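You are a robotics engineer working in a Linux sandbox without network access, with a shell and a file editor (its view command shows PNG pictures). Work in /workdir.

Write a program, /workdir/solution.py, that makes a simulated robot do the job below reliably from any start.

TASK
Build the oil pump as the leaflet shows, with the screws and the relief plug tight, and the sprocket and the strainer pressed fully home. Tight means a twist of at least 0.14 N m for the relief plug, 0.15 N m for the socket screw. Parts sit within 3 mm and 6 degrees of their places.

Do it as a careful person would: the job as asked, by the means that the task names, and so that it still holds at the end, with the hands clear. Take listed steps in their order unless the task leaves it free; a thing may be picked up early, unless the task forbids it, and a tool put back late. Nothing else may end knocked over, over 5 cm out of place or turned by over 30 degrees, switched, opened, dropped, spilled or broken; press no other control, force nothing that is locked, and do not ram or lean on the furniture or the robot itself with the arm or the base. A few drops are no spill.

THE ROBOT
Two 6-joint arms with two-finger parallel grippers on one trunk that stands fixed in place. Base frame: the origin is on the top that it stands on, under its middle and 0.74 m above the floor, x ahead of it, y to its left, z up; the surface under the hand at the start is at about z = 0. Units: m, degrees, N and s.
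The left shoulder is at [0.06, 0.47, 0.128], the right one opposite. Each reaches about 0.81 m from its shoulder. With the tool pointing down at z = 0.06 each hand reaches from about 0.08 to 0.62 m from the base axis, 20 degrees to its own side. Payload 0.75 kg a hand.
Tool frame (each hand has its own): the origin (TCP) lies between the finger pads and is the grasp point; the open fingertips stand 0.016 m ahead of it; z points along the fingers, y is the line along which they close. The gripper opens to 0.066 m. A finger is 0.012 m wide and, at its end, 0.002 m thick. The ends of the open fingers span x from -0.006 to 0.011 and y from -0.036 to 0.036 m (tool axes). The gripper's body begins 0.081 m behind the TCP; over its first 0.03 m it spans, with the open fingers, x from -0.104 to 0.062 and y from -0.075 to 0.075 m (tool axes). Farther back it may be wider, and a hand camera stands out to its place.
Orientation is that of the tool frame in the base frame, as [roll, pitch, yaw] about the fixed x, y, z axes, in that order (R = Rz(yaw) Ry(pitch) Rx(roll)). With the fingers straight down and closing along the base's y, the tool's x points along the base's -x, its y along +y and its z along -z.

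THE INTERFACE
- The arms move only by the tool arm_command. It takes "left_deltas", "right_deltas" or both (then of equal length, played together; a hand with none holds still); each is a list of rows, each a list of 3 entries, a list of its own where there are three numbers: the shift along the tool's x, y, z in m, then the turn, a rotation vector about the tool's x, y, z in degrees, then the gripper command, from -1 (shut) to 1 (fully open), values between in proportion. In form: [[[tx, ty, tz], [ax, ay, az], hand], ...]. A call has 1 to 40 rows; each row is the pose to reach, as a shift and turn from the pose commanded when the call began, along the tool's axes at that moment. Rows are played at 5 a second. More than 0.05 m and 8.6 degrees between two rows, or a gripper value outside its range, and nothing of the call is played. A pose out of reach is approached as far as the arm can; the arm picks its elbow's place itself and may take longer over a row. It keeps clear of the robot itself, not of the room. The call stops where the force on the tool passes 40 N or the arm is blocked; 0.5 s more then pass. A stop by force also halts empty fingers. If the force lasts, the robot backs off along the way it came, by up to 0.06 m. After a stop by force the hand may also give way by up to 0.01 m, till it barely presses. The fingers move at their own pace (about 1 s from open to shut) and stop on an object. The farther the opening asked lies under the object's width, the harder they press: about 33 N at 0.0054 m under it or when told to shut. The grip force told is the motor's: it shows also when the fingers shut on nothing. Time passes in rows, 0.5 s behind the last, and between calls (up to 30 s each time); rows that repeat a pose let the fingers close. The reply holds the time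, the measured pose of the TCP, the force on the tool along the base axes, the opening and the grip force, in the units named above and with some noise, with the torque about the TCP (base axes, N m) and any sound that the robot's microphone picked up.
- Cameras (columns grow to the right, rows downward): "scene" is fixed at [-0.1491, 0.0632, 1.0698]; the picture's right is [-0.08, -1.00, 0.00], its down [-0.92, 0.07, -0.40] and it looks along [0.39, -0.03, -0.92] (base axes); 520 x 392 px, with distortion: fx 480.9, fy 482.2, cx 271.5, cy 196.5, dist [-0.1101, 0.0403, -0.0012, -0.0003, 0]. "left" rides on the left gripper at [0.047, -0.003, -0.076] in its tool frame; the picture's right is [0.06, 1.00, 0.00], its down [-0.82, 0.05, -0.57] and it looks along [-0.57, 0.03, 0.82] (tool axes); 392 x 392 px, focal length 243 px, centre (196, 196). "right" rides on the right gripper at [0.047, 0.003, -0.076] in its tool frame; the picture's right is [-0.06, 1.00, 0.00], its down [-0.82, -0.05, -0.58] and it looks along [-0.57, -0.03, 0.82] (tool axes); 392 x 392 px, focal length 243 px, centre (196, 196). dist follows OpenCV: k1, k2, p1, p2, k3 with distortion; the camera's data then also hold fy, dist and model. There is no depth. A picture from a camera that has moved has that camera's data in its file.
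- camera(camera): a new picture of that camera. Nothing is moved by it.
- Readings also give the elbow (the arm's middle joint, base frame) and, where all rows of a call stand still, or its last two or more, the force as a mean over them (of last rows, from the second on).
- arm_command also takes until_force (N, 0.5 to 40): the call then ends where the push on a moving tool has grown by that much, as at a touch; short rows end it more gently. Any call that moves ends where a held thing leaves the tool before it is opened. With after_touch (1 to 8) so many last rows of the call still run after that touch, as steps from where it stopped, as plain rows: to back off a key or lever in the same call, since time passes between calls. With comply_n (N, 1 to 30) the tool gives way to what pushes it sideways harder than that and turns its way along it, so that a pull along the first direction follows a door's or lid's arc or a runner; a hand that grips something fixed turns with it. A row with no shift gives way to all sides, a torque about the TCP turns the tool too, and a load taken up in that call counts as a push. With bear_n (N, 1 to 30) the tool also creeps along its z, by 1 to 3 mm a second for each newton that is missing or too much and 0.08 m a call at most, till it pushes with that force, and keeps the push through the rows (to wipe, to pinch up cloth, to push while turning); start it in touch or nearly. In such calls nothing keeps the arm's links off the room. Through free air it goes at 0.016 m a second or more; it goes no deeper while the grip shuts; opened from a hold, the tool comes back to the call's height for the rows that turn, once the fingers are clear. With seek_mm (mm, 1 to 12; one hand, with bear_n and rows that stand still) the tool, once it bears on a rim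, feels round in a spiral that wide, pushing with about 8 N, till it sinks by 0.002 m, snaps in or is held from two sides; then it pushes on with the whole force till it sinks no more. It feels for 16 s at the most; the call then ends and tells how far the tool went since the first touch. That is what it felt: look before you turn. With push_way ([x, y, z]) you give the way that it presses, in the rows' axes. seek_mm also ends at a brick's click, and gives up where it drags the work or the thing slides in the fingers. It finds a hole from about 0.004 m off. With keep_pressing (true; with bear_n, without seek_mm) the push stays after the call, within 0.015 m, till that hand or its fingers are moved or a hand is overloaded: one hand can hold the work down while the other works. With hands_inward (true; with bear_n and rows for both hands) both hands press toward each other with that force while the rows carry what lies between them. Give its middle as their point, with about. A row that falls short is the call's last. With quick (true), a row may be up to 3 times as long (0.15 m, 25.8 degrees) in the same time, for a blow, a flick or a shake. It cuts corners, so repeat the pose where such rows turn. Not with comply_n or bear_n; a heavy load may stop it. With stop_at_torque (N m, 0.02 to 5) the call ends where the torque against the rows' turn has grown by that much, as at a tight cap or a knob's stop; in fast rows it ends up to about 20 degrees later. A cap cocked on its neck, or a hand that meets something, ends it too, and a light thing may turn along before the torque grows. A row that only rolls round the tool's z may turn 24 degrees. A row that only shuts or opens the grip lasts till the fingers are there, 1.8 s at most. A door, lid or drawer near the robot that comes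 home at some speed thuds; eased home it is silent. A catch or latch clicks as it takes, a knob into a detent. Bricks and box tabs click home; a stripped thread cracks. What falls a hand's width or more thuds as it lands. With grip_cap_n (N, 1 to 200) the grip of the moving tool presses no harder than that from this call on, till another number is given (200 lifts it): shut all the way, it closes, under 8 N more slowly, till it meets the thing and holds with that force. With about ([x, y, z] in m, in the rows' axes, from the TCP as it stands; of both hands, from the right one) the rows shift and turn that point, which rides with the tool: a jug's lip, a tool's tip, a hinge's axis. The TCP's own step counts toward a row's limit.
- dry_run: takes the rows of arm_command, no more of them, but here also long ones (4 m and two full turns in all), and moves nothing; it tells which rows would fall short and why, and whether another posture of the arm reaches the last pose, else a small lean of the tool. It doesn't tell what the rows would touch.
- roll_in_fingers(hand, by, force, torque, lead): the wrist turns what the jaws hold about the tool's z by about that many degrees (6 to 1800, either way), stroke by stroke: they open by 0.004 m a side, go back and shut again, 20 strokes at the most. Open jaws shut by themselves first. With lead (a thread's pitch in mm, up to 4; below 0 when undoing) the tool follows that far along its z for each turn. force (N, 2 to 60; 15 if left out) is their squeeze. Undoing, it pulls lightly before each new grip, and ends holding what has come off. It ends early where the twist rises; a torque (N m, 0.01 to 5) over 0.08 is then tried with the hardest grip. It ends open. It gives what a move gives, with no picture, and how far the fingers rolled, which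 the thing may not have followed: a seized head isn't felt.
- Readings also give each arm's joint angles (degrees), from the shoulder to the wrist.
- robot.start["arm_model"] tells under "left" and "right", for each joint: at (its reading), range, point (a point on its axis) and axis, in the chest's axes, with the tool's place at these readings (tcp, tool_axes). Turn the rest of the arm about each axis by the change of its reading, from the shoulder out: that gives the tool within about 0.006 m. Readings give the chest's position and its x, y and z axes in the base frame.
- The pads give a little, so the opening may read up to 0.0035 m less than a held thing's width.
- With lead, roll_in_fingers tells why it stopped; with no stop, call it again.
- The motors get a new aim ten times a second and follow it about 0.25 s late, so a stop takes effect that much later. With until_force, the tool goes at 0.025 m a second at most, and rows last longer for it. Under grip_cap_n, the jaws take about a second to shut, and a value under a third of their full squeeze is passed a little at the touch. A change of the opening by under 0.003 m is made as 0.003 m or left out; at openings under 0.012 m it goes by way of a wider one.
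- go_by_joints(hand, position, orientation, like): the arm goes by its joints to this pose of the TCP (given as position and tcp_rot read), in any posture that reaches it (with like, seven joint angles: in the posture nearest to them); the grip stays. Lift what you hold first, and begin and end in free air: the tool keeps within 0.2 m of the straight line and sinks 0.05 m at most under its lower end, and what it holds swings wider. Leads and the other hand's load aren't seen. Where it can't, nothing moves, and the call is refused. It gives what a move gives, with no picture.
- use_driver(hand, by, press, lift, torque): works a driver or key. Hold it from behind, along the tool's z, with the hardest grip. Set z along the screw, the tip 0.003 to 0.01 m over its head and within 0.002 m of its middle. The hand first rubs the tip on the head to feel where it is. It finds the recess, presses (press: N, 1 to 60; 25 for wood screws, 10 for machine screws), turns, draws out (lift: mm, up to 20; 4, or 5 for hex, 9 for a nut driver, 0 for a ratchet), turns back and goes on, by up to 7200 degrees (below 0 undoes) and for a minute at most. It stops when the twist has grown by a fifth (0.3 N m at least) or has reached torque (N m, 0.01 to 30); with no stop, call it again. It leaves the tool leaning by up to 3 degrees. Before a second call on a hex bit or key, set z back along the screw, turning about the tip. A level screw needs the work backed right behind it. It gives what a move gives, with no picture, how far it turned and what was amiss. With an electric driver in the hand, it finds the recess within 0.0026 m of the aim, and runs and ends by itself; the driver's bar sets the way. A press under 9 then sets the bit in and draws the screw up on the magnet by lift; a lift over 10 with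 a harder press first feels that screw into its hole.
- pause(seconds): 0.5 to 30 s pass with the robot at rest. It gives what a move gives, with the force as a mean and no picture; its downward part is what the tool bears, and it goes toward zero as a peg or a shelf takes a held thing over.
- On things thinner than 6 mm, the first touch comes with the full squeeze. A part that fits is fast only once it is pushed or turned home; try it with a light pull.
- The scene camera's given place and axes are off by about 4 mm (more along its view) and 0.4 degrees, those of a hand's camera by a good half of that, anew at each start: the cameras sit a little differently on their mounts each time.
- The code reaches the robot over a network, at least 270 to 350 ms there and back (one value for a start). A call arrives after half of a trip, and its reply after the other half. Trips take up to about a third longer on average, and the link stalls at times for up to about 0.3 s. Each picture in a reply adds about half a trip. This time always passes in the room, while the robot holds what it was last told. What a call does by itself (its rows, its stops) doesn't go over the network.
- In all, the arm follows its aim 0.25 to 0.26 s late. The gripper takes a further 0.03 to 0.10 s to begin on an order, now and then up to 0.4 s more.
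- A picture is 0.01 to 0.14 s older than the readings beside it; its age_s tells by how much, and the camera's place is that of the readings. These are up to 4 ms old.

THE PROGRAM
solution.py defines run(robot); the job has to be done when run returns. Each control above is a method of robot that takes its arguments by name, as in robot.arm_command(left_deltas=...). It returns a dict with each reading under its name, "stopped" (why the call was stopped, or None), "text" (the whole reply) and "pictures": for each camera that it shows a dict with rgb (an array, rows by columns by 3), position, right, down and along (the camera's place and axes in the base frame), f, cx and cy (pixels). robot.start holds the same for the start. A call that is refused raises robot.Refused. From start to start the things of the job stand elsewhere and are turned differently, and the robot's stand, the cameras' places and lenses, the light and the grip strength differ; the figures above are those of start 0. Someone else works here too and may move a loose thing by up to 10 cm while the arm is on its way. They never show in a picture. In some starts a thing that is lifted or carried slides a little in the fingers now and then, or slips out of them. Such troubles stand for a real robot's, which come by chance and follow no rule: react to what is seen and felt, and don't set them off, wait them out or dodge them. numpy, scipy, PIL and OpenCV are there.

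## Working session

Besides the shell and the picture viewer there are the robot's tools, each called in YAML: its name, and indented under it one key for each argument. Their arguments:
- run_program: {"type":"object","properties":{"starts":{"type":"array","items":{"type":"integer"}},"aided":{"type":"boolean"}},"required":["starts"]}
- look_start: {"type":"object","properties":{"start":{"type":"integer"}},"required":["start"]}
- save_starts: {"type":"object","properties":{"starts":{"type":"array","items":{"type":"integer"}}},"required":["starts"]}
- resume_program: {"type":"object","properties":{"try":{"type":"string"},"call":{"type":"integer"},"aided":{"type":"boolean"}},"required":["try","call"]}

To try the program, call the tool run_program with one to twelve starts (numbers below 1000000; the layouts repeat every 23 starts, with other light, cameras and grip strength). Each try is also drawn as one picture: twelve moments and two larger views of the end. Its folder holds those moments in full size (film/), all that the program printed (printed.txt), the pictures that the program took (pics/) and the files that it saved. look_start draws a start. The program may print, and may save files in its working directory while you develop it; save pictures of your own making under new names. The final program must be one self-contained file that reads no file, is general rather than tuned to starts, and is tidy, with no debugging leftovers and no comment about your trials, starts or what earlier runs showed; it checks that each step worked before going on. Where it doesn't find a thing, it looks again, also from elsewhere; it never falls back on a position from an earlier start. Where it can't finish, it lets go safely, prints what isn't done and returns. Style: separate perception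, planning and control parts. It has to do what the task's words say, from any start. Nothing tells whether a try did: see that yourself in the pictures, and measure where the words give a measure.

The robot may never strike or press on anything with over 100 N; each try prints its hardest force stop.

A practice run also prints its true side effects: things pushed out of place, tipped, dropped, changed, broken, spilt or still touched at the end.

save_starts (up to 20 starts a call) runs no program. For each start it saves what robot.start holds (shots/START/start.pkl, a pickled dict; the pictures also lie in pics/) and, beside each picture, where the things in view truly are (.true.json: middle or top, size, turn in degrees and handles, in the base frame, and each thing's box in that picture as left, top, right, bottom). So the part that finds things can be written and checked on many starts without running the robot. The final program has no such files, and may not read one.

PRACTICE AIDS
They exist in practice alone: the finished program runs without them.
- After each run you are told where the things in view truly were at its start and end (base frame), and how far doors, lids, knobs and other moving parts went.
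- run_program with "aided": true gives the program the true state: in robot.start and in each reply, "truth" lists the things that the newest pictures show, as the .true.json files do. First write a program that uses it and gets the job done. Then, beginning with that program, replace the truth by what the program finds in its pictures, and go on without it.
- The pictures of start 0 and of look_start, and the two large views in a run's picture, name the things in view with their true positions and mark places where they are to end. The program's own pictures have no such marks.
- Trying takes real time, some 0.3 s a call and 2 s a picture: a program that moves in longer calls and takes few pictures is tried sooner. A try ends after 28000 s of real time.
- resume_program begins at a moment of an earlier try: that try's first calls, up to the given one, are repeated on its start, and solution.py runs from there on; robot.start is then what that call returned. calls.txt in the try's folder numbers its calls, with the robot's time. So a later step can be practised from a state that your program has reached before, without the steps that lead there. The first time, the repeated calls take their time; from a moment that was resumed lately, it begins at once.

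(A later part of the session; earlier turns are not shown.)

```bash
cd /workdir && cat src/65_arm.py src/60_chain.py; cat dev/e7.py dev/build.sh
```

```text
class Trouble(Exception):
    """A step has gone wrong in a way that another try may mend."""


class Friction:
    """Learns how far each joint's aim has to lead it: for its sag, and for a dry friction that grows with its load."""

    def __init__(self):
        self.states = np.array([[0.0] * 6, [0, -0.165, -0.15, -0.55, -0.45, 0],
                                [0.11, 0.14, 0.12, 0.13, 0.17, 0.12], [0, 0.105, 0.1, 0.3, 0.3, 0]]).T
        self.covariance = np.tile(np.diag([0.06, 0.03, 0.08, 0.025]) ** 2, (6, 1, 1))

    @staticmethod
    def causes(loads, ways):
        return np.c_[np.ones(6), loads, ways * np.ones(6), ways * np.abs(loads)]

    def lead(self, loads, ways):
        return (self.states * self.causes(loads, ways)).sum(1)

    def expect_change(self, spread):
        self.covariance[:, 0, 0] += spread ** 2

    def learn(self, lead, loads, moved):
        """A joint that has come to rest in free air trails its aim by all of these."""
        self.expect_change(0.015)
        causes = self.causes(loads, np.sign(moved))
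        for joint in np.flatnonzero(np.abs(moved) > 0.6):
            h, P = causes[joint], self.covariance[joint]
            miss = lead[joint] - h @ self.states[joint]
            variance = h @ P @ h + max(0.17, abs(miss) / 2) ** 2
            self.states[joint] += P @ h * miss / variance
            self.covariance[joint] = P - np.outer(P @ h, h @ P) / variance


class Arm:
    """Moves one arm to true poses, against the friction and the softness of its joints."""

    FULL_OPENING = 66.0
    SHOULDER = 1
    SCATTER = np.array([0.1, 0.1, 0.12, 0.1, 0.1, 0.1])
    STIFFNESS = np.radians([70, 245, 280, 62, 110, 10])

    def __init__(self, robot, side):
        self.robot, self.side, start = robot, side, robot.start
        chest = pose(np.array(start["chest position"]) * 1000, nearest_rotation(np.array(start["chest axes"]).T))
        self.chain = Chain(start["arm_model"][side], chest)
        self.calibration, self.friction = Calibration(self.chain), Friction()
        self.sounds = []
        self.note(start)
        self.aim, self.asked_opening = self.joints, self.FULL_OPENING

    def note(self, reply):
        """Takes in the readings of a reply; the reading of the tool's pose sharpens those of the joints."""
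        def reading(name):
            return np.array(reply[f"{self.side}_{name}"], float)

        self.read = pose(reading("position") * 1000, from_angles(*reading("tcp_rot")))
        joints = reading("joint angles")[Chain.JOINTS]
        J, miss = self.chain.jacobian(joints), difference(self.read, self.chain.place(joints)[0])
        self.joints = joints + np.linalg.solve(J.T @ J + 0.5 * np.eye(6), J.T @ miss)
        self.opening, self.force = float(reading("opening")) * 1000, reading("ft_force")
        self.sounds.append(str(reply.get("heard", "")))
        self.twist, self.reply = -reading("torque") @ self.read[:3, 2], reply

    def has_heard(self, sound):
        return any(sound in heard for heard in self.sounds)

    def tool(self):
        return self.calibration.predict(self.joints)[0]

    def aim_for(self, joints, ways=0):
        return joints + self.friction.lead(self.chain.gravity_loads(joints), ways)

    def relax(self):
        """Sets the aim to where the joints are, so that the arm pushes on nothing."""
        self.aim = self.aim_for(self.joints)
        T = self.chain.place(self.aim)[0]
        try:
            self.note(self.robot.go_by_joints(hand=self.side, position=(T[:3, 3] / 1000).tolist(),
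                                              orientation=to_angles(T[:3, :3]).tolist(),
                                              like=np.insert(self.aim, 2, 0.0).tolist()))
        except self.robot.Refused:
            self.note(self.robot.pause(seconds=0.5))

    def command(self, steps, **options):
        """Plays rows, given as poses from the commanded one; a call that is cut short leaves the arm relaxed."""
        grip = 2 * self.asked_opening / self.FULL_OPENING - 1
        rows = [[(shift / 1000).tolist(), turn.tolist(), grip] for shift, turn in steps]
        self.note(self.robot.arm_command(**{self.side + "_deltas": rows}, **options))
        self.stop = self.reply["stopped"]
        if not self.stop and "out of reach" in self.reply["text"]:
            self.stop = "a pose is out of its reach"
        if not self.stop and "bear_n" not in options and np.abs(self.aim - self.joints).max() > 8:
            self.stop = "it is far from its aim"
        dev_command(self, options)  #DEV
        if self.stop:
            self.relax()
        return not self.stop

    def play(self, aims, **options):
        """Commands these joint angles, one set to a row."""
        while aims:
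            back, steps = inverse(self.chain.place(self.aim)[0]), []
            for aim in aims[:40]:
                step = back @ self.chain.place(aim)[0]
                if np.abs(aim - self.aim).sum() > 170 and np.linalg.norm(rotation_vector(step[:3, :3])) > 140:
                    break
                steps.append((step[:3, 3], rotation_vector(step[:3, :3])))
            self.aim, aims = aims[len(steps) - 1], aims[len(steps):]
            if not self.command(steps, **options):
                raise Trouble(f"the {self.side} arm was stopped: {self.stop}")

    def rows_to(self, last, aim, stride):
        """Even steps from one aim to another, none longer than the stride or than a row may turn."""
        count = 1
        while True:
            aims = np.linspace(last, aim, count + 1)
            poses = [self.chain.place(a)[0] for a in aims]
            steps = np.array([difference(b, a) for a, b in zip(poses, poses[1:])]).reshape(-1, 2, 3)
            over = max((np.linalg.norm(steps, axis=2) / (stride, 7.5)).max(), np.abs(aims[1] - aims[0]).max() / 12)
            if over <= 1:
                return list(aims[1:])
            count = int(np.ceil(count * over))

    def follow(self, *legs, stride=40.0, free=True, extra=0.0):
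        """Goes along legs, each a list of joint readings; it takes up the joints' slack first and rests after each."""
        aims, here = [self.aim], self.joints
        for leg in legs:
            for index, there in enumerate(leg):
                moved = there - here
                ways = np.clip(moved / 0.05, -1, 1)
                if index == 0 and np.abs(moved).max() > 1:
                    aims += self.rows_to(aims[-1], self.aim_for(here, ways), 40.0)
                aims += self.rows_to(aims[-1], self.aim_for(there, ways) + ways * extra, stride)
                here = there
            aims += aims[-1:] * 2
        self.play(aims[1:] + [self.aim_for(here)])
        if free:
            self.friction.learn(aims[-1] - self.joints, self.chain.gravity_loads(self.joints), moved)
            if np.abs(self.joints - here).max() > 1.2:
                log("    off its aim", self.joints - here)  #DEV
                self.relax()

    def admits(self, tool):
        """Asks the robot whether it lets the tool come to a true pose, and a little nearer yet to the arm's foot."""
        outward = (tool[:3, 3] - self.chain.points[1]) * (1, 1, 0)
        if np.linalg.norm(outward) > 230:
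            return True
        high = self.chain.reach(shifted(tool, 60 * UP + 40 * unit(outward)), ease=0)
        goal = None if high is None else self.calibration.joints_for(shifted(tool, -5 * unit(outward)), high)
        if goal is None:
            return False
        back = inverse(self.chain.place(self.aim)[0])
        steps = [back @ self.chain.place(aim)[0] for aim in (*np.linspace(self.aim, high, 7)[1:], goal)]
        rows = [[(step[:3, 3] / 1000).tolist(), rotation_vector(step[:3, :3]).tolist(), 1] for step in steps]
        log("    dry", to_angles(tool[:3, :3]), self.robot.dry_run(**{self.side + "_deltas": rows})["text"][:110])  #DEV
        return f"{len(rows)} (row" not in self.robot.dry_run(**{self.side + "_deltas": rows})["text"]

    def straight(self, start, end, near):
        """Joint readings along a straight line between true poses, or None if it leaves the arm's reach."""
        path = []
        for T in between(start, end, int(np.linalg.norm(end[:3, 3] - start[:3, 3]) / 25) + 1):
            near = self.calibration.joints_for(T, near)
            if near is None:
                return None
            path.append(near)
        return path

    def move(self, target, stride=12.0, free=True):
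        """Goes straight to a true pose nearby."""
        path = self.straight(self.tool(), target, self.joints)
        if path is None:
            raise Trouble(f"the {self.side} arm can't reach")
        self.follow(path, stride=stride, free=free)

    def grip(self, opening, **options):
        self.asked_opening = min(opening, self.FULL_OPENING)
        self.play([self.aim] * 2, **options)

    def dip_way(self, point):
        """How a point of the tool moves for each mm that the shoulder alone raises it, and the turn for that."""
        motion = lever(self.tool()[:3, :3] @ point)[:3] @ self.chain.jacobian(self.joints)[:, self.SHOULDER]
        return motion / motion[2], np.eye(6)[self.SHOULDER] / motion[2]

    def dip(self, point, depth):
        """Lowers a point of the tool by the shoulder alone, which leaves no sideways scatter."""
        self.follow([self.joints - depth * self.dip_way(point)[1]], stride=4.0, free=False)

    def correction(self, miss, point, tolerance):
        """The change of joints that best makes up for a miss at a point of the tool, moving few of them."""
        J = lever(self.tool()[:3, :3] @ point) @ self.chain.jacobian(self.joints) / tolerance[:, None]
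        miss, options = miss / tolerance, []
        for used in list(itertools.product((0, 1), repeat=6))[1:]:
            change = np.linalg.lstsq(J * used, miss, rcond=None)[0] * used
            options.append((np.sum((J @ change - miss) ** 2) + 0.5 * np.sum((J * self.SCATTER * used) ** 2), change))
        return min(options, key=lambda option: option[0])[1]

    def line_up(self, target, point, heights, sideways, turn=0.6, tries=8):
        """Brings a point of the tool to where a dip of the shoulder takes it to its place in the target pose.

        It ends between the two heights over that place, and gives the miss that is left.
        """
        tolerance, extra = np.array([sideways, sideways, 0.8, 0.6, 0.6, turn]), np.zeros(6)
        for attempt in range(tries + 1):
            tool, way = self.tool(), self.dip_way(point)[0]
            miss = np.r_[apply(target, point) - apply(tool, point), difference(target, tool)[3:]]
            inside = heights[0] <= -miss[2] <= heights[1]
            miss[:3] += way * (-miss[2] if inside else np.mean(heights))
            near = np.hypot(*miss[:2]) < sideways * (1 + 0.5 * attempt / tries)
            if attempt == tries or (inside and near and (np.abs(miss[3:]) < 1.5 * tolerance[3:]).all()):
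                log("    line_up", attempt, miss)  #DEV
                return np.linalg.norm(miss[:3])
            before, change = self.joints, self.correction(miss, point, tolerance)
            self.follow([before + change], free=False, extra=extra)
            DEV.setdefault('lu', []).append((self.side, attempt, before, change, extra, self.joints, miss))  #DEV
            short = np.abs(change) - (self.joints - before) * np.sign(change)
            extra = np.where(change == 0, extra, (extra + 0.5 * short.clip(-0.25, 0.25)).clip(-0.3, 0.6))

    def press(self, target, force, point):
        """Goes on to a true pose with a push straight down; each joint is led by as much as it will give."""
        goal = self.calibration.joints_for(target, self.joints)
        J = lever(target[:3, :3] @ point)[:3] @ self.chain.jacobian(goal)
        give = np.degrees(J.T @ (-force * UP)) / 1000 / self.STIFFNESS
        aim = self.aim_for(goal, 0.5 * np.clip((goal - self.joints) / 0.3, -1, 1)) + give
        self.play(self.rows_to(self.aim, aim, 5.0) + [aim] * 3)
        dev_press(self, give)  #DEV

    def press_on(self, target, force, point):
        """Presses toward a true pose a few mm at a time, for as long as the tool gets on and nothing snaps."""
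        while True:
            before = self.tool()[2, 3]
            left = max(0, before - 4 - target[2, 3])
            self.press(shifted(target, UP * left), force, point)
            if left == 0 or self.tool()[2, 3] > before - 2 or self.has_heard("snap"):
                return

    def sink(self, target):
        """Goes down to a true pose in short moves, for as long as the tool gets on."""
        while True:
            left = max(0, self.tool()[2, 3] - 13 - target[2, 3])
            self.move(shifted(target, UP * left), 4.0, free=False)
            if left == 0 or self.tool()[2, 3] > target[2, 3] + left + 6:
                return

    def ease(self):
        """Takes a push back by degrees."""
        self.play(self.rows_to(self.aim, self.aim_for(self.joints), 10.0))

    def bear(self, force, seek=None, turns=(0.0, 0.0)):
        """Pushes straight down, feeling round for a hole or turning about the upright if asked; then relaxes."""
        down = -self.tool()[2, :3]
        options = {"bear_n": force, **({"seek_mm": seek} if seek else {})}
        if down[2] < 0.999:
            options["push_way"] = down.tolist()
        if self.command([(np.zeros(3), down * turn) for turn in turns], **options):
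            self.relax()

    def roll(self, angle, step=22.0, **options):
        """Turns the wrist alone, clockwise as seen from behind; tells whether it went all the way."""
        count = int(np.ceil(abs(angle) / step))
        self.aim = self.aim + angle * self.chain.clockwise
        turns = np.r_[np.arange(1, count + 1), count] / count * angle
        return self.command([(np.zeros(3), UP * turn) for turn in turns], **options)


# ---------------------------------------------------------------------------------------------------------
# Control: the arm's kinematics, and what the cameras teach about its errors
# ---------------------------------------------------------------------------------------------------------

class Chain:
    """The six joints of one arm, from the model that the robot tells."""

    JOINTS = [0, 1, 3, 4, 5, 6]

    def __init__(self, model, chest):
        self.at = np.array(model["at"], float)[self.JOINTS]
        self.limits = np.array(model["range"], float)[self.JOINTS]
        self.points = apply(chest, np.array(model["point"])[self.JOINTS] * 1000)
        self.axes = unit(np.array(model["axis"], float)[self.JOINTS]) @ chest[:3, :3].T
        self.tool = chest @ pose(np.array(model["tcp"]) * 1000, nearest_rotation(np.array(model["tool_axes"]).T))
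        self.clockwise = np.eye(6)[5] * np.sign(self.axes[5] @ self.tool[:3, 2])

    def place(self, joints):
        """The tool's pose, and a point and the axis of each joint."""
        T, points, axes = np.eye(4), [], []
        for point, axis, turn in zip(self.points, self.axes, joints - self.at):
            points.append(apply(T, point))
            axes.append(T[:3, :3] @ axis)
            R = rotation(axis * turn)
            T = T @ pose(point - R @ point, R)
        return T @ self.tool, np.array(points), np.array(axes)

    def forearm(self, joints):
        pivots = self.place(joints)[1]
        return np.linspace(pivots[2], pivots[4], 5)

    def jacobian(self, joints):
        tool, points, axes = self.place(joints)
        return np.vstack([np.radians(np.cross(axes, tool[:3, 3] - points)).T, axes.T])

    def solve(self, target, joints):
        """Joint angles near the given ones for a tool pose, or None if it is out of reach."""
        for _ in range(40):
            miss = difference(target, self.place(joints)[0])
            if np.abs(miss).max() < 0.002:
                return joints
            J = self.jacobian(joints)
            step = np.linalg.solve(J.T @ J + 1e-4 * np.eye(6), J.T @ miss)
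            joints = joints + step * min(1.0, 20 / np.abs(step).max())
        return None

    def reach(self, target, ease=1.0):
        """Joint angles with the elbow up for a tool pose, or None if it isn't reached with that much ease."""
        wrist = apply(target @ inverse(self.tool), self.points[4]) - self.points[1]
        span = np.linalg.norm(self.points[2] - self.points[1]) + np.linalg.norm(self.points[4] - self.points[2])
        if np.linalg.norm(wrist) > (0.99 - 0.025 * ease) * span:
            return None
        bearing = np.degrees(np.arctan2(wrist[1], wrist[0]))
        joints = np.array([bearing * np.sign(self.axes[0, 2]), 0.0, 90.0, 0.0, 90.0, 0.0])
        seed = self.place(joints)[0]
        joints += self.clockwise * yaw_of(inverse(seed) @ target)
        joints = self.solve(target, joints)
        if joints is None:
            return None
        joints[5] = wrapped(joints[5])
        return joints if self.allows(joints, 1 + 6 * ease) and abs(joints[3]) < 95 - 10 * ease and joints[4] > 12 + 8 * ease else None

    def allows(self, joints, margin=3):
        return ((joints > self.limits[:, 0] + margin) & (joints < self.limits[:, 1] - margin)).all()

    def gravity_loads(self, joints):
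        """The turning effect of the arm's own weight on each joint, in rough N m."""
        tool, points, axes = self.place(joints)
        masses = ((1, (points[1] + points[2]) / 2, 0.8), (2, points[3], 0.7), (4, apply(tool, (-10, 0, -105)), 0.7))
        loads = np.zeros(6)
        for last, centre, mass in masses:
            loads[:last + 1] -= 0.0098 * mass * (np.cross(centre - points, UP) * axes).sum(1)[:last + 1]
        return loads


def experiment(robot):
    job = restore(robot, '/workdir/runs/047_start11/cp_05.pkl'); hand = job.hands[0]; arm = hand.arm; part = job.bench.part('idler gear')
    hand.travel(job.rest_pose(hand)); job.find(part)
    room = hand.planner.room(part); sh = arm.chain.points[1]; out = unit((part.pose[:3, 3] - sh) * (1, 1, 0))
    hand.travel(job.rest_pose(hand))
    for opening in (44, 0):
        arm.grip(opening); P = gripper_points(opening)
        for pitch in (-14, -24, -33, -45, -57):
            row = []
            for yaw in range(66, 137, 10):
                R = pointing_down(yaw, pitch); tool = pose(apply(part.pose, part.hold) - R @ FINGERTIP, R)
                gap = room.gaps(apply(tool, P[P[:, 2] < 0]), np.full((P[:, 2] < 0).sum(), 10.0)).min() * 10
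                high = arm.chain.reach(shifted(tool, 60 * UP + 40 * out), ease=0)
                if high is None: row.append('   -/   '); continue
                back = inverse(arm.chain.place(arm.aim)[0])
                qs = [arm.calibration.joints_for(shifted(tool, d * out), high) for d in range(30, -31, -3)]
                steps = [back @ arm.chain.place(a)[0] for a in (*np.linspace(arm.aim, high, 7)[1:], *qs)]
                t = robot.dry_run(left_deltas=[[(s[:3, 3] / 1000).tolist(), rotation_vector(s[:3, :3]).tolist(), 1] for s in steps])['text']
                import re; m = re.search(r"\(row (\d+): ([^;]*); short by ([\d.]+) m", t)
                row.append(f"{-(30 - 3 * (int(m[1]) - 7) + float(m[3]) * 1000) if m else 99:4.0f}/{min(gap, 20):3.0f}")
            log('TABLE', opening, pitch, ' '.join(row))
#!/bin/bash
# build.sh -> final program (without #DEV lines); build.sh a b -> src + dev/rec.py + dev/a.py + dev/b.py
cd /workdir
if [ -n "$1" ]; then cat src/*.py dev/rec.py > solution.py; for f in "$@"; do cat dev/$f.py >> solution.py; done
else cat src/*.py | grep -v '#DEV$' > solution.py; fi
python -m py_compile solution.py && wc -l solution.py
```

```bash
cd /workdir && sed -i 's/R = pointing_down(yaw, pitch); tool/R = pointing_down(yaw - 180, pitch); tool/; s/range(66, 137, 10)/range(46, 157, 10)/' dev/e7.py && dev/build.sh e7 && cat dev/rec.py | head -150; grep -n "def pointing_down" -A8 src/10_geom.py
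```

```text
2563 solution.py
# ---- development harness ----
import pickle, time, os, sys, traceback
np.set_printoptions(precision=2, suppress=True, linewidth=190)
class Recorder:
    def __init__(s, robot):
        s.robot, s.start, s.Refused, s.log = robot, robot.start, robot.Refused, []
    def __getattr__(s, name):
        def call(**kw):
            try: r = getattr(s.robot, name)(**kw)
            except s.Refused as e:
                s.log.append((name, kw, ('refused', str(e)))); log('REFUSED', name, e); raise
            s.log.append((name, kw, r)); DEV['clock'] = r.get('clock', DEV['clock']); DEV['n'] += 1; return r
        return call
    def save(s): pickle.dump((s.start, [(n, k, {a: b for a, b in r.items() if a != 'pictures' or k.get('camera') == 'scene'} if isinstance(r, dict) else r) for n, k, r in s.log]), open('rec.pkl', 'wb'))
LOG = []; DEV = dict(clock=0, n=0, rec=None)
def log(*a):
    with open('log.txt', 'a') as f: print(f"{DEV['n']:4d} {DEV['clock']:6.0f}", *[round(float(x), 2) if isinstance(x, (float, np.floating)) else x for x in a], file=f)
def sound(r): return ' '.join(l for l in r['text'].split('\n') if not l.startswith(('left_','right_','clock','chest','left joints allow','right joints allow')))[:400]
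def dev_command(arm, options):
    s = sound(arm.reply)
    if s.startswith('stops so far'): s = ''
    if s.strip() or arm.stop: log('    !', arm.side, options, arm.stop, s)
TRUE = {'cover': 'pump cover', 'sprocket': 'chain sprocket', 'strainer': 'oil strainer'}
def true_name(n): return TRUE.get(n, 'socket screw' if n.startswith('screw') else 'dowel' if n.startswith('dowel') else n)
def truth_of(part, T):
    T = DEV.get('shift', np.eye(4)) @ T
    tr = [t for t in DEV['rec'].log[-1][2].get('truth', []) if t['name'] == true_name(part.name)]
    if not tr: return ''
    h = part.shape.corners()[:, 2].max(); c = apply(T, (0, 0, h / 2))
    t = min(tr, key=lambda t: np.linalg.norm(np.array(t['centre']) * 1000 - c))
    return f"true-believed {np.array(t['centre']) * 1000 - c} yaw {t['yaw']} ({yaw_of(T):.1f}) tilt {t['tilt']} z {t['foot_top_z']}"
def dev_look(hand, fit, before, things, loose):
    a = hand.arm; held = [(hand.held.name, a.tool() @ hand.grasp)] if hand.held else []
    log(f'  look#{len(LOG)}', None if fit is None else (round(fit.share(), 2), fit.count()), difference(a.tool(), before), truth_of(hand.held, held[0][1]) if held else '')
    for p in loose:
        if fit: log('     ', p.name, round(fit.share(p), 2), fit.matched[p.name], difference(fit.pose_of(p), p.pose), 'z', fit.pose_of(p)[2, 3], truth_of(p, fit.pose_of(p)))
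    LOG.append(('look', a.side, DEV['rec'].log[-1][2], hand.eye.camera()[0], hand.eye.mount, a.opening, [(t.name, fit.pose_of(t) if fit else t.pose) for t in things], held))
def dev_grasp(hand, fit, thing):
    log(f'  grasp#{len(LOG)}', round(fit.share(), 2), fit.count(), difference(fit.pose_of(thing), thing.pose))
    LOG.append(('grasp', hand.side, DEV['rec'].log[-1][2], hand.eye.mount, hand.eye.mount, hand.arm.opening, [], [(thing.name, fit.pose_of(thing))]))
def dev_scan(p, found, sought):
    if sought or (found and found[0][0] > 0.45): log('  scan', p.name, [round(s, 2) for s, _ in found], found[0][1][:2, 3] if found else '', truth_of(p, found[0][1]) if found else '')
HUNTS = []
def dev_hunt(hand, part, search, rough, score, T):
    log('  HUNT', part.name, 'rough', rough[0], 'score', score, 'filled', search.filled(search.patch, T), 'at', apply(T, part.middle), 'tilt', tilt_of(T), truth_of(part, T))
    tr = [t for t in DEV['rec'].log[-1][2].get('truth', []) if t['name'] == true_name(part.name)]
    HUNTS.append(dict(name=part.name, pics=[(l[2]['pictures'][hand.side], l[3], l[4], l[5]) for l in LOG[-len(search.plain_views):]], things=[(t.name, t.pose) for t in search.things], rough=rough[1], T=T, truth=tr, shift=DEV.get('shift', np.eye(4))))
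    pickle.dump(HUNTS, open('hunts.pkl', 'wb'))
def dev_down(hand, tool): log('  DOWN', difference(hand.arm.tool(), tool), 'F', hand.arm.force, 'open', hand.arm.opening)
def dev_lifted(hand):
    if DEV.get('drop'): DEV.pop('drop')(hand)
def dev_step(job, name, k): job.done = k + 1; checkpoint(job, name)
def dev_trouble(job, t): log('TROUBLE', str(t)[:160], [f.name for f in traceback.extract_tb(t.__traceback__)][1:])
def dev_depth(hand, tag, h):
    log('  ' + tag, h, difference(hand.arm.tool() @ hand.grasp, hand.bench.place_of(hand.held, h, hand.plan.turn)), 'F', hand.arm.force, 'open', hand.arm.opening)
def dev_press(arm, give):
    J = arm.chain.jacobian(arm.joints); w = np.r_[np.degrees(arm.force) / 1000, arm.reply[arm.side + '_torque']]
    if 0: log('      tau', -J.T @ w, 'lag', arm.aim - arm.aim_for(arm.joints), 'give', give)
def dev_survey(job):
    tr = {t['name']: t for t in job.robot.start.get('truth', [])}; b = job.bench
    log('SURVEY', *[f"{difference(t.pose, b.body.pose)[[0, 1, 5]]}" for t in b.trays.values()], 'body', b.body.pose[:2, 3], round(yaw_of(b.body.pose), 2), [p.name for p in b.loose() if p.pose is None])
    if 'hex key' in tr: DEV['shift'] = flat_pose(*(np.array(tr['hex key']['centre'][:2]) * 1000 + [-52, 273])) @ inverse(b.body.pose)
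def _module(): sys.modules.setdefault(__name__, type(sys)(__name__)).__dict__.update({k: v for k, v in globals().items() if isinstance(v, type)})
def _robots(job, r):
    job.robot = r
    if hasattr(job, 'overview'): job.overview.robot = r
    for h in job.hands: h.arm.robot = h.eye.robot = r
def checkpoint(job, name):
    r = job.robot; _robots(job, None); _module()
    job.shift = DEV.get('shift', np.eye(4)); pickle.dump((job, DEV['n'], DEV['clock']), open(f"cp_{job.done:02d}.pkl", 'wb')); log('CHECKPOINT', job.done, name, 'call', DEV['n']); _robots(job, r)
def restore(robot, path):
    _module(); job, DEV['n'], DEV['clock'] = pickle.load(open(path, 'rb')); _robots(job, robot)
    fresh = {p.name: p for p in list_parts()}
    for p in job.bench.parts: p.__dict__.update({k: v for k, v in fresh[p.name].__dict__.items() if k not in ('pose', 'information', 'where', 'failed_holds') and (k not in p.__dict__ or k in Part.__dataclass_fields__)})
    job.bench.body.shape = body_shape(); job.bench.trays['left'].shape = tray_shape(55); job.bench.trays['right'].shape = tray_shape(56); job.bench.key.shape = key_shape(); job.bench.leaflet.shape = leaflet_shape(); job.bench.trunk.shape.plain = 0
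    for h in job.hands: h.plan = getattr(h, 'plan', None)
    job.retrying = False
    pass; DEV['shift'] = getattr(job, 'shift', np.eye(4))
    for h in job.hands: h.arm.note(robot.pause(seconds=0.5)); h.arm.relax()
    return job
final_run = run
_print = print
def print(*a, **k):
    if not str(a[0]).startswith("trouble"): _print(*a, **k)
def run(robot):
    rec = DEV['rec'] = Recorder(robot)
    try: experiment(rec)
    except Exception: print(traceback.format_exc()[-90:]); log(traceback.format_exc()[-1500:])
    finally:
        rec.save(); pickle.dump(DEV.get('lu'), open('lu.pkl', 'wb')); pickle.dump(LOG, open('log.pkl', 'wb'))
80:def pointing_down(yaw, pitch=0.0):
81-    """The tool's axes with the fingers down, leaning forward by pitch; its camera is on the side away from yaw."""
82-    return rotation((0, 0, yaw)) @ rotation((0, -pitch, 0)) @ np.diag([-1.0, 1.0, -1.0])
83-
84-
85-def yaw_of(T):
86-    return np.degrees(np.arctan2(T[1, 0] - T[0, 1], T[0, 0] + T[1, 1]))
87-
88-
```

resume_program:
  try: "047_start11"
  call: 94
  aided: true

```text
start 11: the program ran to its end; ended at 262 s after 130 calls; force stops 0; side effects: none; picture: runs/049_start11/film.png
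truly, at the start (base frame, m): idler pin middle [0.25, 0.245, 0.023], turned -90.0 degrees; drive gear middle [0.25, 0.299, 0.05], turned -90.0 degrees; idler gear middle [0.081, 0.341, 0.012], turned -53.0 degrees; relief piston middle [0.225, -0.154, 0.015], turned -90.0 degrees; relief spring middle [0.225, -0.19, 0.015], turned -90.0 degrees; pump cover middle [0.367, 0.373, 0.014], turned -126.0 degrees; shaft seal middle [0.103, -0.206, 0.005], turned -120.0 degrees; relief plug middle [0.175, -0.228, 0.019], turned -90.0 degrees; chain sprocket middle [0.245, -0.343, 0.009], turned -104.0 degrees; oil strainer middle [0.16, 0.3, 0.044], turned -90.0 degrees; socket screw middle [0.157, -0.19, 0.018], turned -90.0 degrees; socket screw middle [0.157, -0.154, 0.018], turned -90.0 degrees; socket screw middle [0.191, -0.19, 0.018], turned -90.0 degrees; socket screw middle [0.191, -0.154, 0.018], turned -90.0 degrees; hex key middle [0.257, -0.228, 0.07], turned -90.0 degrees
truly, at the end (base frame, m): idler pin middle [0.205, 0.029, 0.033], turned -106.0 degrees; drive gear middle [0.205, 0.06, 0.06], turned -119.0 degrees; idler gear middle [0.081, 0.341, 0.012], turned -53.0 degrees; relief piston middle [0.225, -0.154, 0.015], turned -90.0 degrees; relief spring middle [0.225, -0.19, 0.015], turned -90.0 degrees; pump cover middle [0.367, 0.373, 0.014], turned -126.0 degrees; shaft seal middle [0.103, -0.206, 0.005], turned -120.0 degrees; dowel middle [0.197, 0.24, 0.016], turned -90.0 degrees; relief plug middle [0.175, -0.228, 0.019], turned -90.0 degrees; chain sprocket middle [0.245, -0.343, 0.009], turned -104.0 degrees; oil strainer middle [0.16, 0.3, 0.044], turned -90.0 degrees; socket screw middle [0.157, -0.19, 0.018], turned -90.0 degrees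; socket screw middle [0.157, -0.154, 0.018], turned -90.0 degrees; socket screw middle [0.191, -0.19, 0.018], turned -90.0 degrees; socket screw middle [0.191, -0.154, 0.018], turned -90.0 degrees; hex key middle [0.257, -0.228, 0.07], turned -90.0 degrees
```

```bash
cd /workdir && grep TABLE runs/049_start11/log.txt; grep -n "def gripper_points" -A28 src/*.py | cut -d- -f2- | head -50; grep -n "class Room" -A50 src/*.py | cut -c1-170 | head -70
```

```text
 115    205 TABLE 44 -14  -30/-14  -25/ -8  -19/-10  -11/-12   -2/-12    6/-11    4/-11   -3/-12  -10/-12  -17/-10  -20/-10  -22/-22
 127    205 TABLE 44 -24  -22/ -2  -16/  5   -8/  4   -2/  4    3/  5    8/ -0    8/ -9    5/ -7    1/  1   -5/  4  -11/  1  -16/ -6
 139    205 TABLE 44 -33  -15/  6   -8/ 11   -4/ 16   -0/ 12    5/  7   10/ -1   11/-11    7/-15    4/ -8    2/ -6   -3/ -1  -10/ -1
 151    205 TABLE 44 -45   -9/ 10   -5/ 14   -2/ 14    3/ 13    7/  7   12/ -1   13/-11   10/-22    7/-14    5/-19    3/-14   -1/-14
 163    205 TABLE 44 -57   -6/-20   -2/-20   -0/-20    4/-20    8/-20   13/-20   13/-20   11/-22    8/-20    7/-31    6/-35    4/-35
 176    234 TABLE 0 -14   -8/-14   -7/ -8   -6/-10   -3/-12   -0/-12    5/-11    7/-11    4/-12    2/-12    1/-10    1/ -9   -2/-22
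 188    234 TABLE 0 -24   -3/  3   -0/  5    3/  4    7/  4   12/  5   12/  7   13/  7   14/  3   13/  1   10/  4    8/  5    6/ -5
 200    234 TABLE 0 -33    2/ 15    7/ 16   12/ 17   13/ 14   14/  8   15/  2   15/  2   17/ -1   16/ -8   17/ -6   14/ -3   11/ -3
 212    234 TABLE 0 -45   10/ 14   14/ 14   15/ 14   16/ 14   17/  7   17/  1   18/ -6   19/-14   19/-14   20/-19   20/-17   18/-17
 224    234 TABLE 0 -57   14/-20   17/-20   18/-20   18/-20   17/-20   18/-20   18/-20   19/-20   20/-20   21/-31   21/-35   23/-35
src/30_things.py:145:def gripper_points(opening):
146-    """Points all over the fingers and the gripper's body, in the tool's frame."""
147-    depths = np.r_[16, 14:-82:-6]
148-    half, inner, outer = (np.interp(-depths, -FINGER_SECTIONS[:, 0], FINGER_SECTIONS[:, k]) for k in (1, 2, 3))
149-    fingers = [np.c_[half * across, side * (opening / 2 + face), depths]
150-               for across in (-1, -0.5, 0, 0.5, 1) for face in (inner, outer) for side in (1, -1)]
151-    return np.vstack(fingers + [box_surface(low, high, 14) for low, high in GRIPPER_BOXES])
152-
153-
154-def fingers_shape(opening):
155-    """The fingers in the tool's frame."""
156-    s = Shape()
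157-    for side in (1, -1):
158-        for first, last in ((0, 2), (2, 3), (3, 5)):
159-            s.hull([(x, side * (opening / 2 + y), z) for z, half, inner, outer in FINGER_SECTIONS[first:last + 1]
160-                    for x in (-half, half) for y in (inner, outer)])
161-    return s
162-
163-
164-def finger_edges(opening):
165-    """The edges of the fingers that the hand's camera sees."""
166-    s = Shape()
167-    for side in (1, -1):
168-        for a, b, outward, count in (((7.73, 3.44, 14), (14.31, 16.93, -18), (1, 0, 0.3), 40),
169-                                     ((-3.13, 0.26, 14), (-20.89, 5.19, -35), (0, -side, 0), 50),
170-                                     ((2.2, 0.08, 16.23), (-2.2, 0.08, 16.23), (0, -side, 0), 8)):
171-            s.line(*(np.array([a, b]) + (0, opening / 2, 0)) * (1, side, 1), outward, BRIGHT, -1, count)
172-    return s
173-
src/20_shape.py:140:class Room:
src/20_shape.py-141-    """Things as convex solids in the base frame, filled in under what overhangs."""
src/20_shape.py-142-
src/20_shape.py-143-    def __init__(self, things):
src/20_shape.py-144-        self.planes, lows, highs = [], [], []
src/20_shape.py-145-        for thing in things:
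src/20_shape.py-146-            for points, _ in thing.shape.solids:
src/20_shape.py-147-                points = apply(thing.pose, points)
src/20_shape.py-148-                points, planes = Shape().hull(np.vstack([points, points * (1, 1, 0) - UP])).solids[0]
src/20_shape.py-149-                self.planes.append(planes[planes[:, 2] > -0.99])
src/20_shape.py-150-                lows.append(points.min(0))
src/20_shape.py-151-                highs.append(points.max(0))
src/20_shape.py-152-        self.lows, self.highs = np.array(lows), np.array(highs)
src/20_shape.py-153-
src/20_shape.py-154-    def onto_tops(self, places):
src/20_shape.py-155-        """Points of the bench, raised onto what stands there."""
src/20_shape.py-156-        places = places.copy()
src/20_shape.py-157-        for planes in self.planes:
src/20_shape.py-158-            tops = planes[planes[:, 2] > 0.1]
src/20_shape.py-159-            raised = np.c_[places[:, :2], (-(places[:, :2] @ tops[:, :2].T + tops[:, 3]) / tops[:, 2]).min(1)]
src/20_shape.py-160-            over = ((raised @ planes[:, :3].T + planes[:, 3]).max(1) < 0.01) & (raised[:, 2] > places[:, 2])
src/20_shape.py-161-            places[over] = raised[over]
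src/20_shape.py-162-        return places
src/20_shape.py-163-
src/20_shape.py-164-    def gaps(self, points, margins, floor=0.0):
src/20_shape.py-165-        """The gap to the bench and to each solid that is near, in multiples of the points' margins."""
src/20_shape.py-166-        gaps, reach = [((points[:, 2] - floor) / margins).min()], 2 * margins[:, None]
src/20_shape.py-167-        low, high = points - reach, points + reach
src/20_shape.py-168-        for k in np.flatnonzero(((self.highs > low.min(0)) & (self.lows < high.max(0))).all(1)):
src/20_shape.py-169-            near = ((self.highs[k] > low) & (self.lows[k] < high)).all(1)
src/20_shape.py-170-            if near.any():
src/20_shape.py-171-                planes = self.planes[k]
src/20_shape.py-172-                gaps.append(((points[near] @ planes[:, :3].T + planes[:, 3]).max(1) / margins[near]).min())
src/20_shape.py-173-        return np.array(gaps)
src/20_shape.py-174-
src/20_shape.py-175-
```

```bash
cd /workdir && cat dev/ed.py dev/e2.py dev/e1.py; grep -n "stopped\|TROUBLE" runs/047_start0/log.txt runs/047_start36/log.txt runs/047_start7/log.txt runs/047_start9/log.txt | cut -c1-210 | head -30
```

```text
def sub(f,a,b,cnt=1):
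    f=find(f); s=open(f).read(); assert a in s,(f,a); open(f,'w').write(s.replace(a,b,cnt))
def block(f,a,b,new):
    f=find(f); s=open(f).read(); i=s.index(a); j=s.index(b,i+1) if b else len(s); open(f,'w').write(s[:i]+new+s[j:])
def find(f):
    import glob
    return f if '/' in f else glob.glob(f'/workdir/src/*{f}*.py')[0]
def experiment(robot):
    job = restore(robot, RESUME); all_steps = job.steps; first = job.done
    steps = all_steps()[first:LAST]
    for k, step in enumerate(steps, first):
        if not job.persist(*step[1:]): print('FAILED', step[0]); break
        dev_step(job, step[0], k)
    else: print('OK')
def experiment(robot): final_run(robot); log('END')
runs/047_start0/log.txt:136: 181    355     ! left {'bear_n': 6, 'seek_mm': 3} stopped in row 2 (left hand): it sank and bears again, or is held from two sides; the commanded pose is now the measured one the le
runs/047_start0/log.txt:213: 302    592     ! right {} stopped in row 5 (right hand): the force on the tool passed its limit at 42 N (the readings are from after the stop); the commanded pose is now the measure
runs/047_start0/log.txt:214: 303    593 TROUBLE the right arm was stopped: stopped in row 5 (right hand): the force on the tool passed its limit at 42 N (the readings are from after the stop); the commanded p [
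runs/047_start0/log.txt:243: 354    700     ! left {'stop_at_torque': 0.1} stopped in row 13 (left hand): the torque grew by the amount asked; the commanded pose is now the measured one 
runs/047_start0/log.txt:357: 542   1077     ! right {} stopped in row 7 (right hand): the force on the tool passed its limit at 40 N (the readings are from after the stop); the commanded pose is now the measure
runs/047_start0/log.txt:358: 543   1078 TROUBLE the right arm was stopped: stopped in row 7 (right hand): the force on the tool passed its limit at 40 N (the readings are from after the stop); the commanded p [
runs/047_start0/log.txt:369: 570   1123     ! right {} stopped in row 7 (right hand): the force on the tool passed its limit at 40 N (the readings are from after the stop); the commanded pose is now the measure
runs/047_start0/log.txt:370: 571   1124 TROUBLE the right arm was stopped: stopped in row 7 (right hand): the force on the tool passed its limit at 40 N (the readings are from after the stop); the commanded p [
runs/047_start0/log.txt:432: 665   1344     ! left {'stop_at_torque': 0.1} stopped in row 12 (left hand): the torque grew by the amount asked; the commanded pose is now the measured one 
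runs/047_start0/log.txt:463: 754   1525     ! left {'stop_at_torque': 0.1} stopped in row 12 (left hand): the torque grew by the amount asked; the commanded pose is now the measured one 
runs/047_start0/log.txt:498: 862   1734     ! left {'stop_at_torque': 0.1} stopped in row 11 (left hand): the torque grew by the amount asked; the commanded pose is now the measured one 
runs/047_start0/log.txt:531: 958   1924     ! left {'stop_at_torque': 0.1} stopped in row 15 (left hand): the torque grew by the amount asked; the commanded pose is now the measured one 
runs/047_start36/log.txt:118: 164    307     ! left {'bear_n': 6, 'seek_mm': 3} stopped in row 2 (left hand): it sank and bears again, or is held from two sides; the commanded pose is now the measured one the l
runs/047_start36/log.txt:228: 318    617     ! right {} stopped in row 5 (right hand): the force on the tool passed its limit at 40 N (the readings are from after the stop); the commanded pose is now the measur
runs/047_start36/log.txt:229: 319    618 TROUBLE the right arm was stopped: stopped in row 5 (right hand): the force on the tool passed its limit at 40 N (the readings are from after the stop); the commanded p 
runs/047_start36/log.txt:263: 411    784 TROUBLE the fingers don't get hold of the relief plug ['tighten', 'run', 'take_head']
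runs/047_start36/log.txt:276: 429    822     ! left {'stop_at_torque': 0.1} stopped in row 12 (left hand): the torque grew by the amount asked; the commanded pose is now the measured one 
runs/047_start36/log.txt:350: 563   1061     ! right {} stopped in row 5 (right hand): the force on the tool passed its limit at 40 N (the readings are from after the stop); the commanded pose is now the measur
runs/047_start36/log.txt:351: 564   1062 TROUBLE the right arm was stopped: stopped in row 5 (right hand): the force on the tool passed its limit at 40 N (the readings are from after the stop); the commanded p 
runs/047_start36/log.txt:357: 577   1085     ! right {} stopped in row 5 (right hand): the held thing left the tool; the commanded pose is now the measured one 
runs/047_start36/log.txt:358: 578   1086 TROUBLE the right arm was stopped: stopped in row 5 (right hand): the held thing left the tool; the commanded pose is now the measured one ['fit', 'insert', 'enter', 'li
runs/047_start36/log.txt:449: 667   1376 TROUBLE the right arm was stopped: a pose is out of its reach ['hunt', 'sight', 'go_to_see', 'travel', 'follow', 'play']
runs/047_start36/log.txt:552: 766   1662 TROUBLE the fingers have missed the screw 2 ['fit', 'fetch', 'pick', 'close_on']
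runs/047_start36/log.txt:609: 823   1828 TROUBLE the right arm was stopped: a pose is out of its reach ['hunt', 'sight', 'go_to_see', 'travel', 'follow', 'play']
runs/047_start36/log.txt:738: 946   2202 TROUBLE the left arm was stopped: a pose is out of its reach ['hunt', 'sight', 'go_to_see', 'travel', 'follow', 'play']
runs/047_start36/log.txt:757: 965   2259 TROUBLE the screw 2 is nowhere to be seen ['fit', 'fetch', 'find']
runs/047_start36/log.txt:762: 971   2280 TROUBLE the left arm was stopped: a pose is out of its reach ['hunt', 'sight', 'go_to_see', 'travel', 'follow', 'play']
runs/047_start36/log.txt:767: 977   2303 TROUBLE the left arm was stopped: a pose is out of its reach ['hunt', 'sight', 'go_to_see', 'travel', 'follow', 'play']
runs/047_start36/log.txt:783: 993   2348 TROUBLE the left arm was stopped: a pose is out of its reach ['hunt', 'sight', 'go_to_see', 'travel', 'follow', 'play']
runs/047_start36/log.txt:789:1000   2371 TROUBLE the right arm was stopped: a pose is out of its reach ['hunt', 'sight', 'go_to_see', 'travel', 'follow', 'play']
```

```bash
cd /workdir && sed -n '205,222p;350,374p' runs/047_start0/log.txt | cut -c1-175; echo; sed -n '222,232p;344,360p' runs/047_start36/log.txt | cut -c1-175; for s in 7 9; do grep -B7 -m1 "passed its limit" runs/047_start$s/log.txt | cut -c1-150; done
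```

```text
 285    562     line_up 2 [ 0.67 -0.06  0.    0.36 -0.28  0.22]
 286    564   gripped relief plug 23.0 moved [-0.14  0.27  0.07 -0.02 -0.07  0.02]
 289    570     route 1 1.39
 291    573   look#63 (0.96, 368) [ 0.04  0.05  0.48 -0.15  0.03  0.05] true-believed [-0.08  0.22 -0.01] yaw -105.0 (-75.1) tilt 0 z [0.091, 0.111]
 291    573   grasp#64 0.33 10 [ 0.18 -0.03  0.01 -0.06  0.    0.  ]
 293    577   look#65 (0.96, 303) [-0.07 -0.3   0.24 -0.    0.04 -0.  ] true-believed [-0.01 -0.54 -0.26] yaw -105.0 (-75.0) tilt 0 z [0.065, 0.085]
 293    577   grasp#66 0.53 16 [ 0.19 -0.01  0.17 -0.03  0.08  0.02]
 301    590     line_up 8 [-0.5  -0.62  0.    0.03  0.03  1.18]
 302    592     ! right {} stopped in row 5 (right hand): the force on the tool passed its limit at 42 N (the readings are from after the stop); the commanded pose is now the 
 303    593 TROUBLE the right arm was stopped: stopped in row 5 (right hand): the force on the tool passed its limit at 42 N (the readings are from after the stop); the comman
 305    598     route 1 1.56
 307    600   look#67 (0.96, 330) [ 0.02  0.1  -0.06  0.01 -0.   -0.01] true-believed [ 1.01 -1.   -1.22] yaw -105.0 (-75.0) tilt 2 z [0.084, 0.105]
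 307    600   grasp#68 0.13 4 [ 0.13 -0.06  0.02 -0.11 -0.04 -0.03]
 309    603   look#69 (0.95, 297) [ 0.06  0.18 -0.02  0.03 -0.02  0.  ] true-believed [ 0.12 -0.39 -1.34] yaw -106.0 (-75.0) tilt 5 z [0.062, 0.084]
 309    603   grasp#70 0.4 12 [ 0.32 -0.08 -0.02 -0.14 -0.06 -0.05]
 309    603     line_up 0 [ 0.17 -0.21  0.    0.14 -0.07 -0.01]
 310    606   dipped 63.5 [-0.7   0.8   0.33 -0.19  0.01  0.01] F [1.8 8.6 6.4] open 23.0
 311    608   lowered 62 [-0.7   0.84  1.8   0.14 -0.    0.07] F [1.3 9.  7.7] open 23.0
 528   1037   grasp#112 0.39 11 [-0.07 -0.11 -0.02  0.23  0.07  0.02]
 532   1044     line_up 4 [ 0.09 -0.3   0.   -0.27 -0.22 -0.39]
 533   1047   dipped 60.7 [ 0.91 -0.32 -0.87 -0.36  0.53  0.35] F [-3.7 -8.7 -1.7] open 11.5
 534   1065     ! right {'bear_n': 6, 'seek_mm': 3, 'push_way': [-0.23215165815436303, -0.01369503472745108, 0.9725831859743378]} None the right tool went since the first touc
 535   1066   sought 60.7 [  1.04   0.04 -12.96   1.13  -0.69   0.56] F [-1.8 -5.8 -7.1] open 11.5
 537   1068   look#113 (0.6, 172) [ 0.13  0.15  0.39  0.04 -0.06 -0.  ] true-believed [-1.05 -0.    2.95] yaw -38.0 (44.9) tilt 1 z [0.063, 0.092]
 541   1075     line_up 4 [ 0.1   0.32  0.   -0.05 -0.17  1.83]
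 542   1077     ! right {} stopped in row 7 (right hand): the force on the tool passed its limit at 40 N (the readings are from after the stop); the commanded pose is now the 
 543   1078 TROUBLE the right arm was stopped: stopped in row 7 (right hand): the force on the tool passed its limit at 40 N (the readings are from after the stop); the comman
 545   1082     route 1 1.38
 546   1084     off its aim [-0.01 -0.38  1.39  0.02 -0.86  0.3 ]
 548   1085   look#114 (0.75, 291) [ 0.12  0.1  -0.23 -0.    0.08 -0.  ] true-believed [-0.64 -0.05  1.79] yaw -27.0 (44.9) tilt 0 z [0.084, 0.112]
 548   1085   grasp#115 0.46 13 [-0.04  0.01  0.02  0.    0.32  0.  ]
 550   1088   look#116 (0.73, 244) [-0.09  0.08 -0.21 -0.06  0.03  0.  ] true-believed [ 0.29 -0.34  1.48] yaw -27.0 (45.0) tilt 0 z [0.065, 0.093]
 550   1088   grasp#117 0.34 10 [ 0.43  0.08  0.09 -0.1   0.78 -0.01]
 558   1102     line_up 8 [-0.47  0.28  0.   -0.58 -0.33 -2.1 ]
 559   1105   dipped 60.7 [ 0.04 -1.66 -3.72 -0.22  0.74  1.97] F [ -3.1 -10.7  -2.6] open 11.8
 561   1107   look#118 (0.77, 215) [ 0.18  0.01 -0.19 -0.02  0.04 -0.01] true-believed [-0.51  0.13  2.27] yaw -27.0 (44.9) tilt 0 z [0.057, 0.085]
 569   1121     line_up 8 [ 0.37  0.97  0.   -0.1  -0.84 -0.64]
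 570   1123     ! right {} stopped in row 7 (right hand): the force on the tool passed its limit at 40 N (the readings are from after the stop); the commanded pose is now the 
 571   1124 TROUBLE the right arm was stopped: stopped in row 7 (right hand): the force on the tool passed its limit at 40 N (the readings are from after the stop); the comman
 573   1128     route 18 0.99
 575   1137   look#119 (0.95, 52) [-0.54 -0.09 -0.07  0.    0.07 -0.01] true-believed [0.78 0.47 1.37] yaw -162.0 (-89.8) tilt 0 z [0.029, 0.057]
 577   1142     line_up 1 [-1.6   1.03  0.    0.01 -0.17 -0.19]
 580   1147   DOWN [ 1.12  1.56  0.08  0.37 -0.07  0.05] F [1.1 1.8 3.1] open 11.8

 312    607     route 1 1.35
 314    610   look#65 (0.91, 399) [ 0.44 -0.41  0.41 -0.22  0.13  0.03] true-believed [ 0.18 -0.18 -0.  ] yaw -90.0 (-60.2) tilt 0 z [0.09, 0.11]
 314    610   grasp#66 0.59 17 [-0.    0.05 -0.08  0.03 -0.1   0.  ]
 316    613   look#67 (0.88, 309) [ 0.08  0.09 -0.18  0.04  0.03 -0.03] true-believed [-0.48  0.49 -0.4 ] yaw -90.0 (-60.3) tilt 6 z [0.062, 0.085]
 316    613   grasp#68 0.73 22 [-1.09  0.04  0.16  0.05  0.62 -0.  ]
 317    615     line_up 1 [-0.19  0.31  0.    0.18  0.72  0.66]
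 318    617     ! right {} stopped in row 5 (right hand): the force on the tool passed its limit at 40 N (the readings are from after the stop); the commanded pose is now the 
 319    618 TROUBLE the right arm was stopped: stopped in row 5 (right hand): the force on the tool passed its limit at 40 N (the readings are from after the stop); the comman
 321    623     route 1 1.56
 323    625   look#69 (0.9, 379) [ 0.16 -0.03 -0.07 -0.02  0.01  0.01] true-believed [ 0.76 -0.4  -0.73] yaw -90.0 (-59.9) tilt 0 z [0.085, 0.105]
 323    625   grasp#70 0.57 17 [ 0.41  0.05  0.1  -0.02 -0.1   0.03]
 544   1030   look#104 (0.72, 318) [-0.23 -0.03  0.11 -0.   -0.09  0.03] true-believed [-0.01 -0.07 -0.61] yaw 150.0 (-119.7) tilt 0 z [0.065, 0.093]
 544   1030   grasp#105 0.68 19 [-0.   -0.04  0.03  0.16 -0.02  0.01]
 551   1042     line_up 7 [ 0.22 -0.16  0.    0.28  0.36 -0.66]
 552   1044   dipped 60.7 [-0.34 -0.53 -6.21 -1.09 -0.16  0.65] F [-1.7 -4.3 -1.7] open 12.2
 554   1046   look#106 (0.72, 274) [ 0.05 -0.01  0.1  -0.   -0.04  0.01] true-believed [ 0.69 -0.48 -0.33] yaw 150.0 (-119.8) tilt 1 z [0.053, 0.081]
 562   1060     line_up 8 [-0.08 -0.68  0.    0.42  1.01 -0.34]
 563   1061     ! right {} stopped in row 5 (right hand): the force on the tool passed its limit at 40 N (the readings are from after the stop); the commanded pose is now the 
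 564   1062 TROUBLE the right arm was stopped: stopped in row 5 (right hand): the force on the tool passed its limit at 40 N (the readings are from after the stop); the comman
 566   1067     route 1 1.4
 568   1069   look#107 (0.71, 389) [ 0.07  0.32  0.35  0.08 -0.06  0.  ] true-believed [-0.18 -0.06 -4.47] yaw 149.0 (-119.6) tilt 1 z [0.082, 0.11]
 568   1069   grasp#108 0.43 12 [ 1.13  0.05  0.26 -0.1   0.43 -0.01]
 570   1072   look#109 (0.76, 290) [-0.03 -0.25 -0.14 -0.01  0.03  0.02] true-believed [-0.41  0.25 -5.23] yaw -178.0 (-120.1) tilt 0 z [0.05, 0.078]
 570   1072   grasp#110 0.36 9 [ 1.17  0.01  0.22  0.01 -0.06  0.  ]
 577   1085     ! right {} stopped in row 5 (right hand): the held thing left the tool; the commanded pose is now the measured one 
 578   1086 TROUBLE the right arm was stopped: stopped in row 5 (right hand): the held thing left the tool; the commanded pose is now the measured one ['fit', 'insert', 'enter
 581   1092     route 1 5.24
 582   1096     route 1 2.15
 147    297   measured dowel 1 [(0.61, 4.6), (0.55, 5.5), (0.58, 6.7), (0.54, 7.8)] true-believed [-0.26  0.03 -1.91] yaw -8.0 (90.1) tilt 3 z [0.044,
 147    297     route 1 2.05
 150    301   look#38 (0.9, 446) [-0.09  0.1  -0.07 -0.04  0.   -0.01] 
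 153    307     line_up 2 [ 0.06 -0.07  0.    0.51 -0.05 -0.13]
 156    313   tips 6 [ 0.5   0.46  3.42 -0.12  0.03  0.04] F [-0.7  0.8 16.6] False
 157    315   tips 14 [ 0.12  0.16  3.37 -0.32  0.05  0.12] F [-1.4  1.3 22.3] False
 158    317   tips 22 [-0.5  -0.07  3.29 -0.38  0.05  0.04] F [-2.   3.9 29. ] False
 159    319     ! left {} stopped in row 5 (left hand): the force on the tool passed its limit at 40 N (the readings are from after the stop); the com
 151    299   measured dowel 1 [(0.56, 5.1), (0.53, 6.4), (0.55, 7.0), (0.53, 7.7)] true-believed [ 0.65  0.3  -1.41] yaw -11.0 (90.4) tilt 4 z [0.044
 151    299     route 1 2.03
 154    303   look#38 (0.96, 444) [-0.04  0.19  0.05 -0.05 -0.03 -0.01] 
 156    307     line_up 1 [-0.4  -0.1   0.    0.47  0.3   0.55]
 159    313   tips 6 [-0.33  0.47  3.7  -0.05 -0.03  0.19] F [-0.1  0.2 17.3] False
 160    315   tips 14 [-0.81  0.26  3.82 -0.19 -0.02  0.19] F [-1.8  3.3 20.9] False
 161    316   tips 22 [-1.79 -0.29  2.38 -0.19  0.26  0.28] F [-1.8  3.5 27.8] False
 162    318     ! left {} stopped in row 5 (left hand): the force on the tool passed its limit at 40 N (the readings are from after the stop); the com
```

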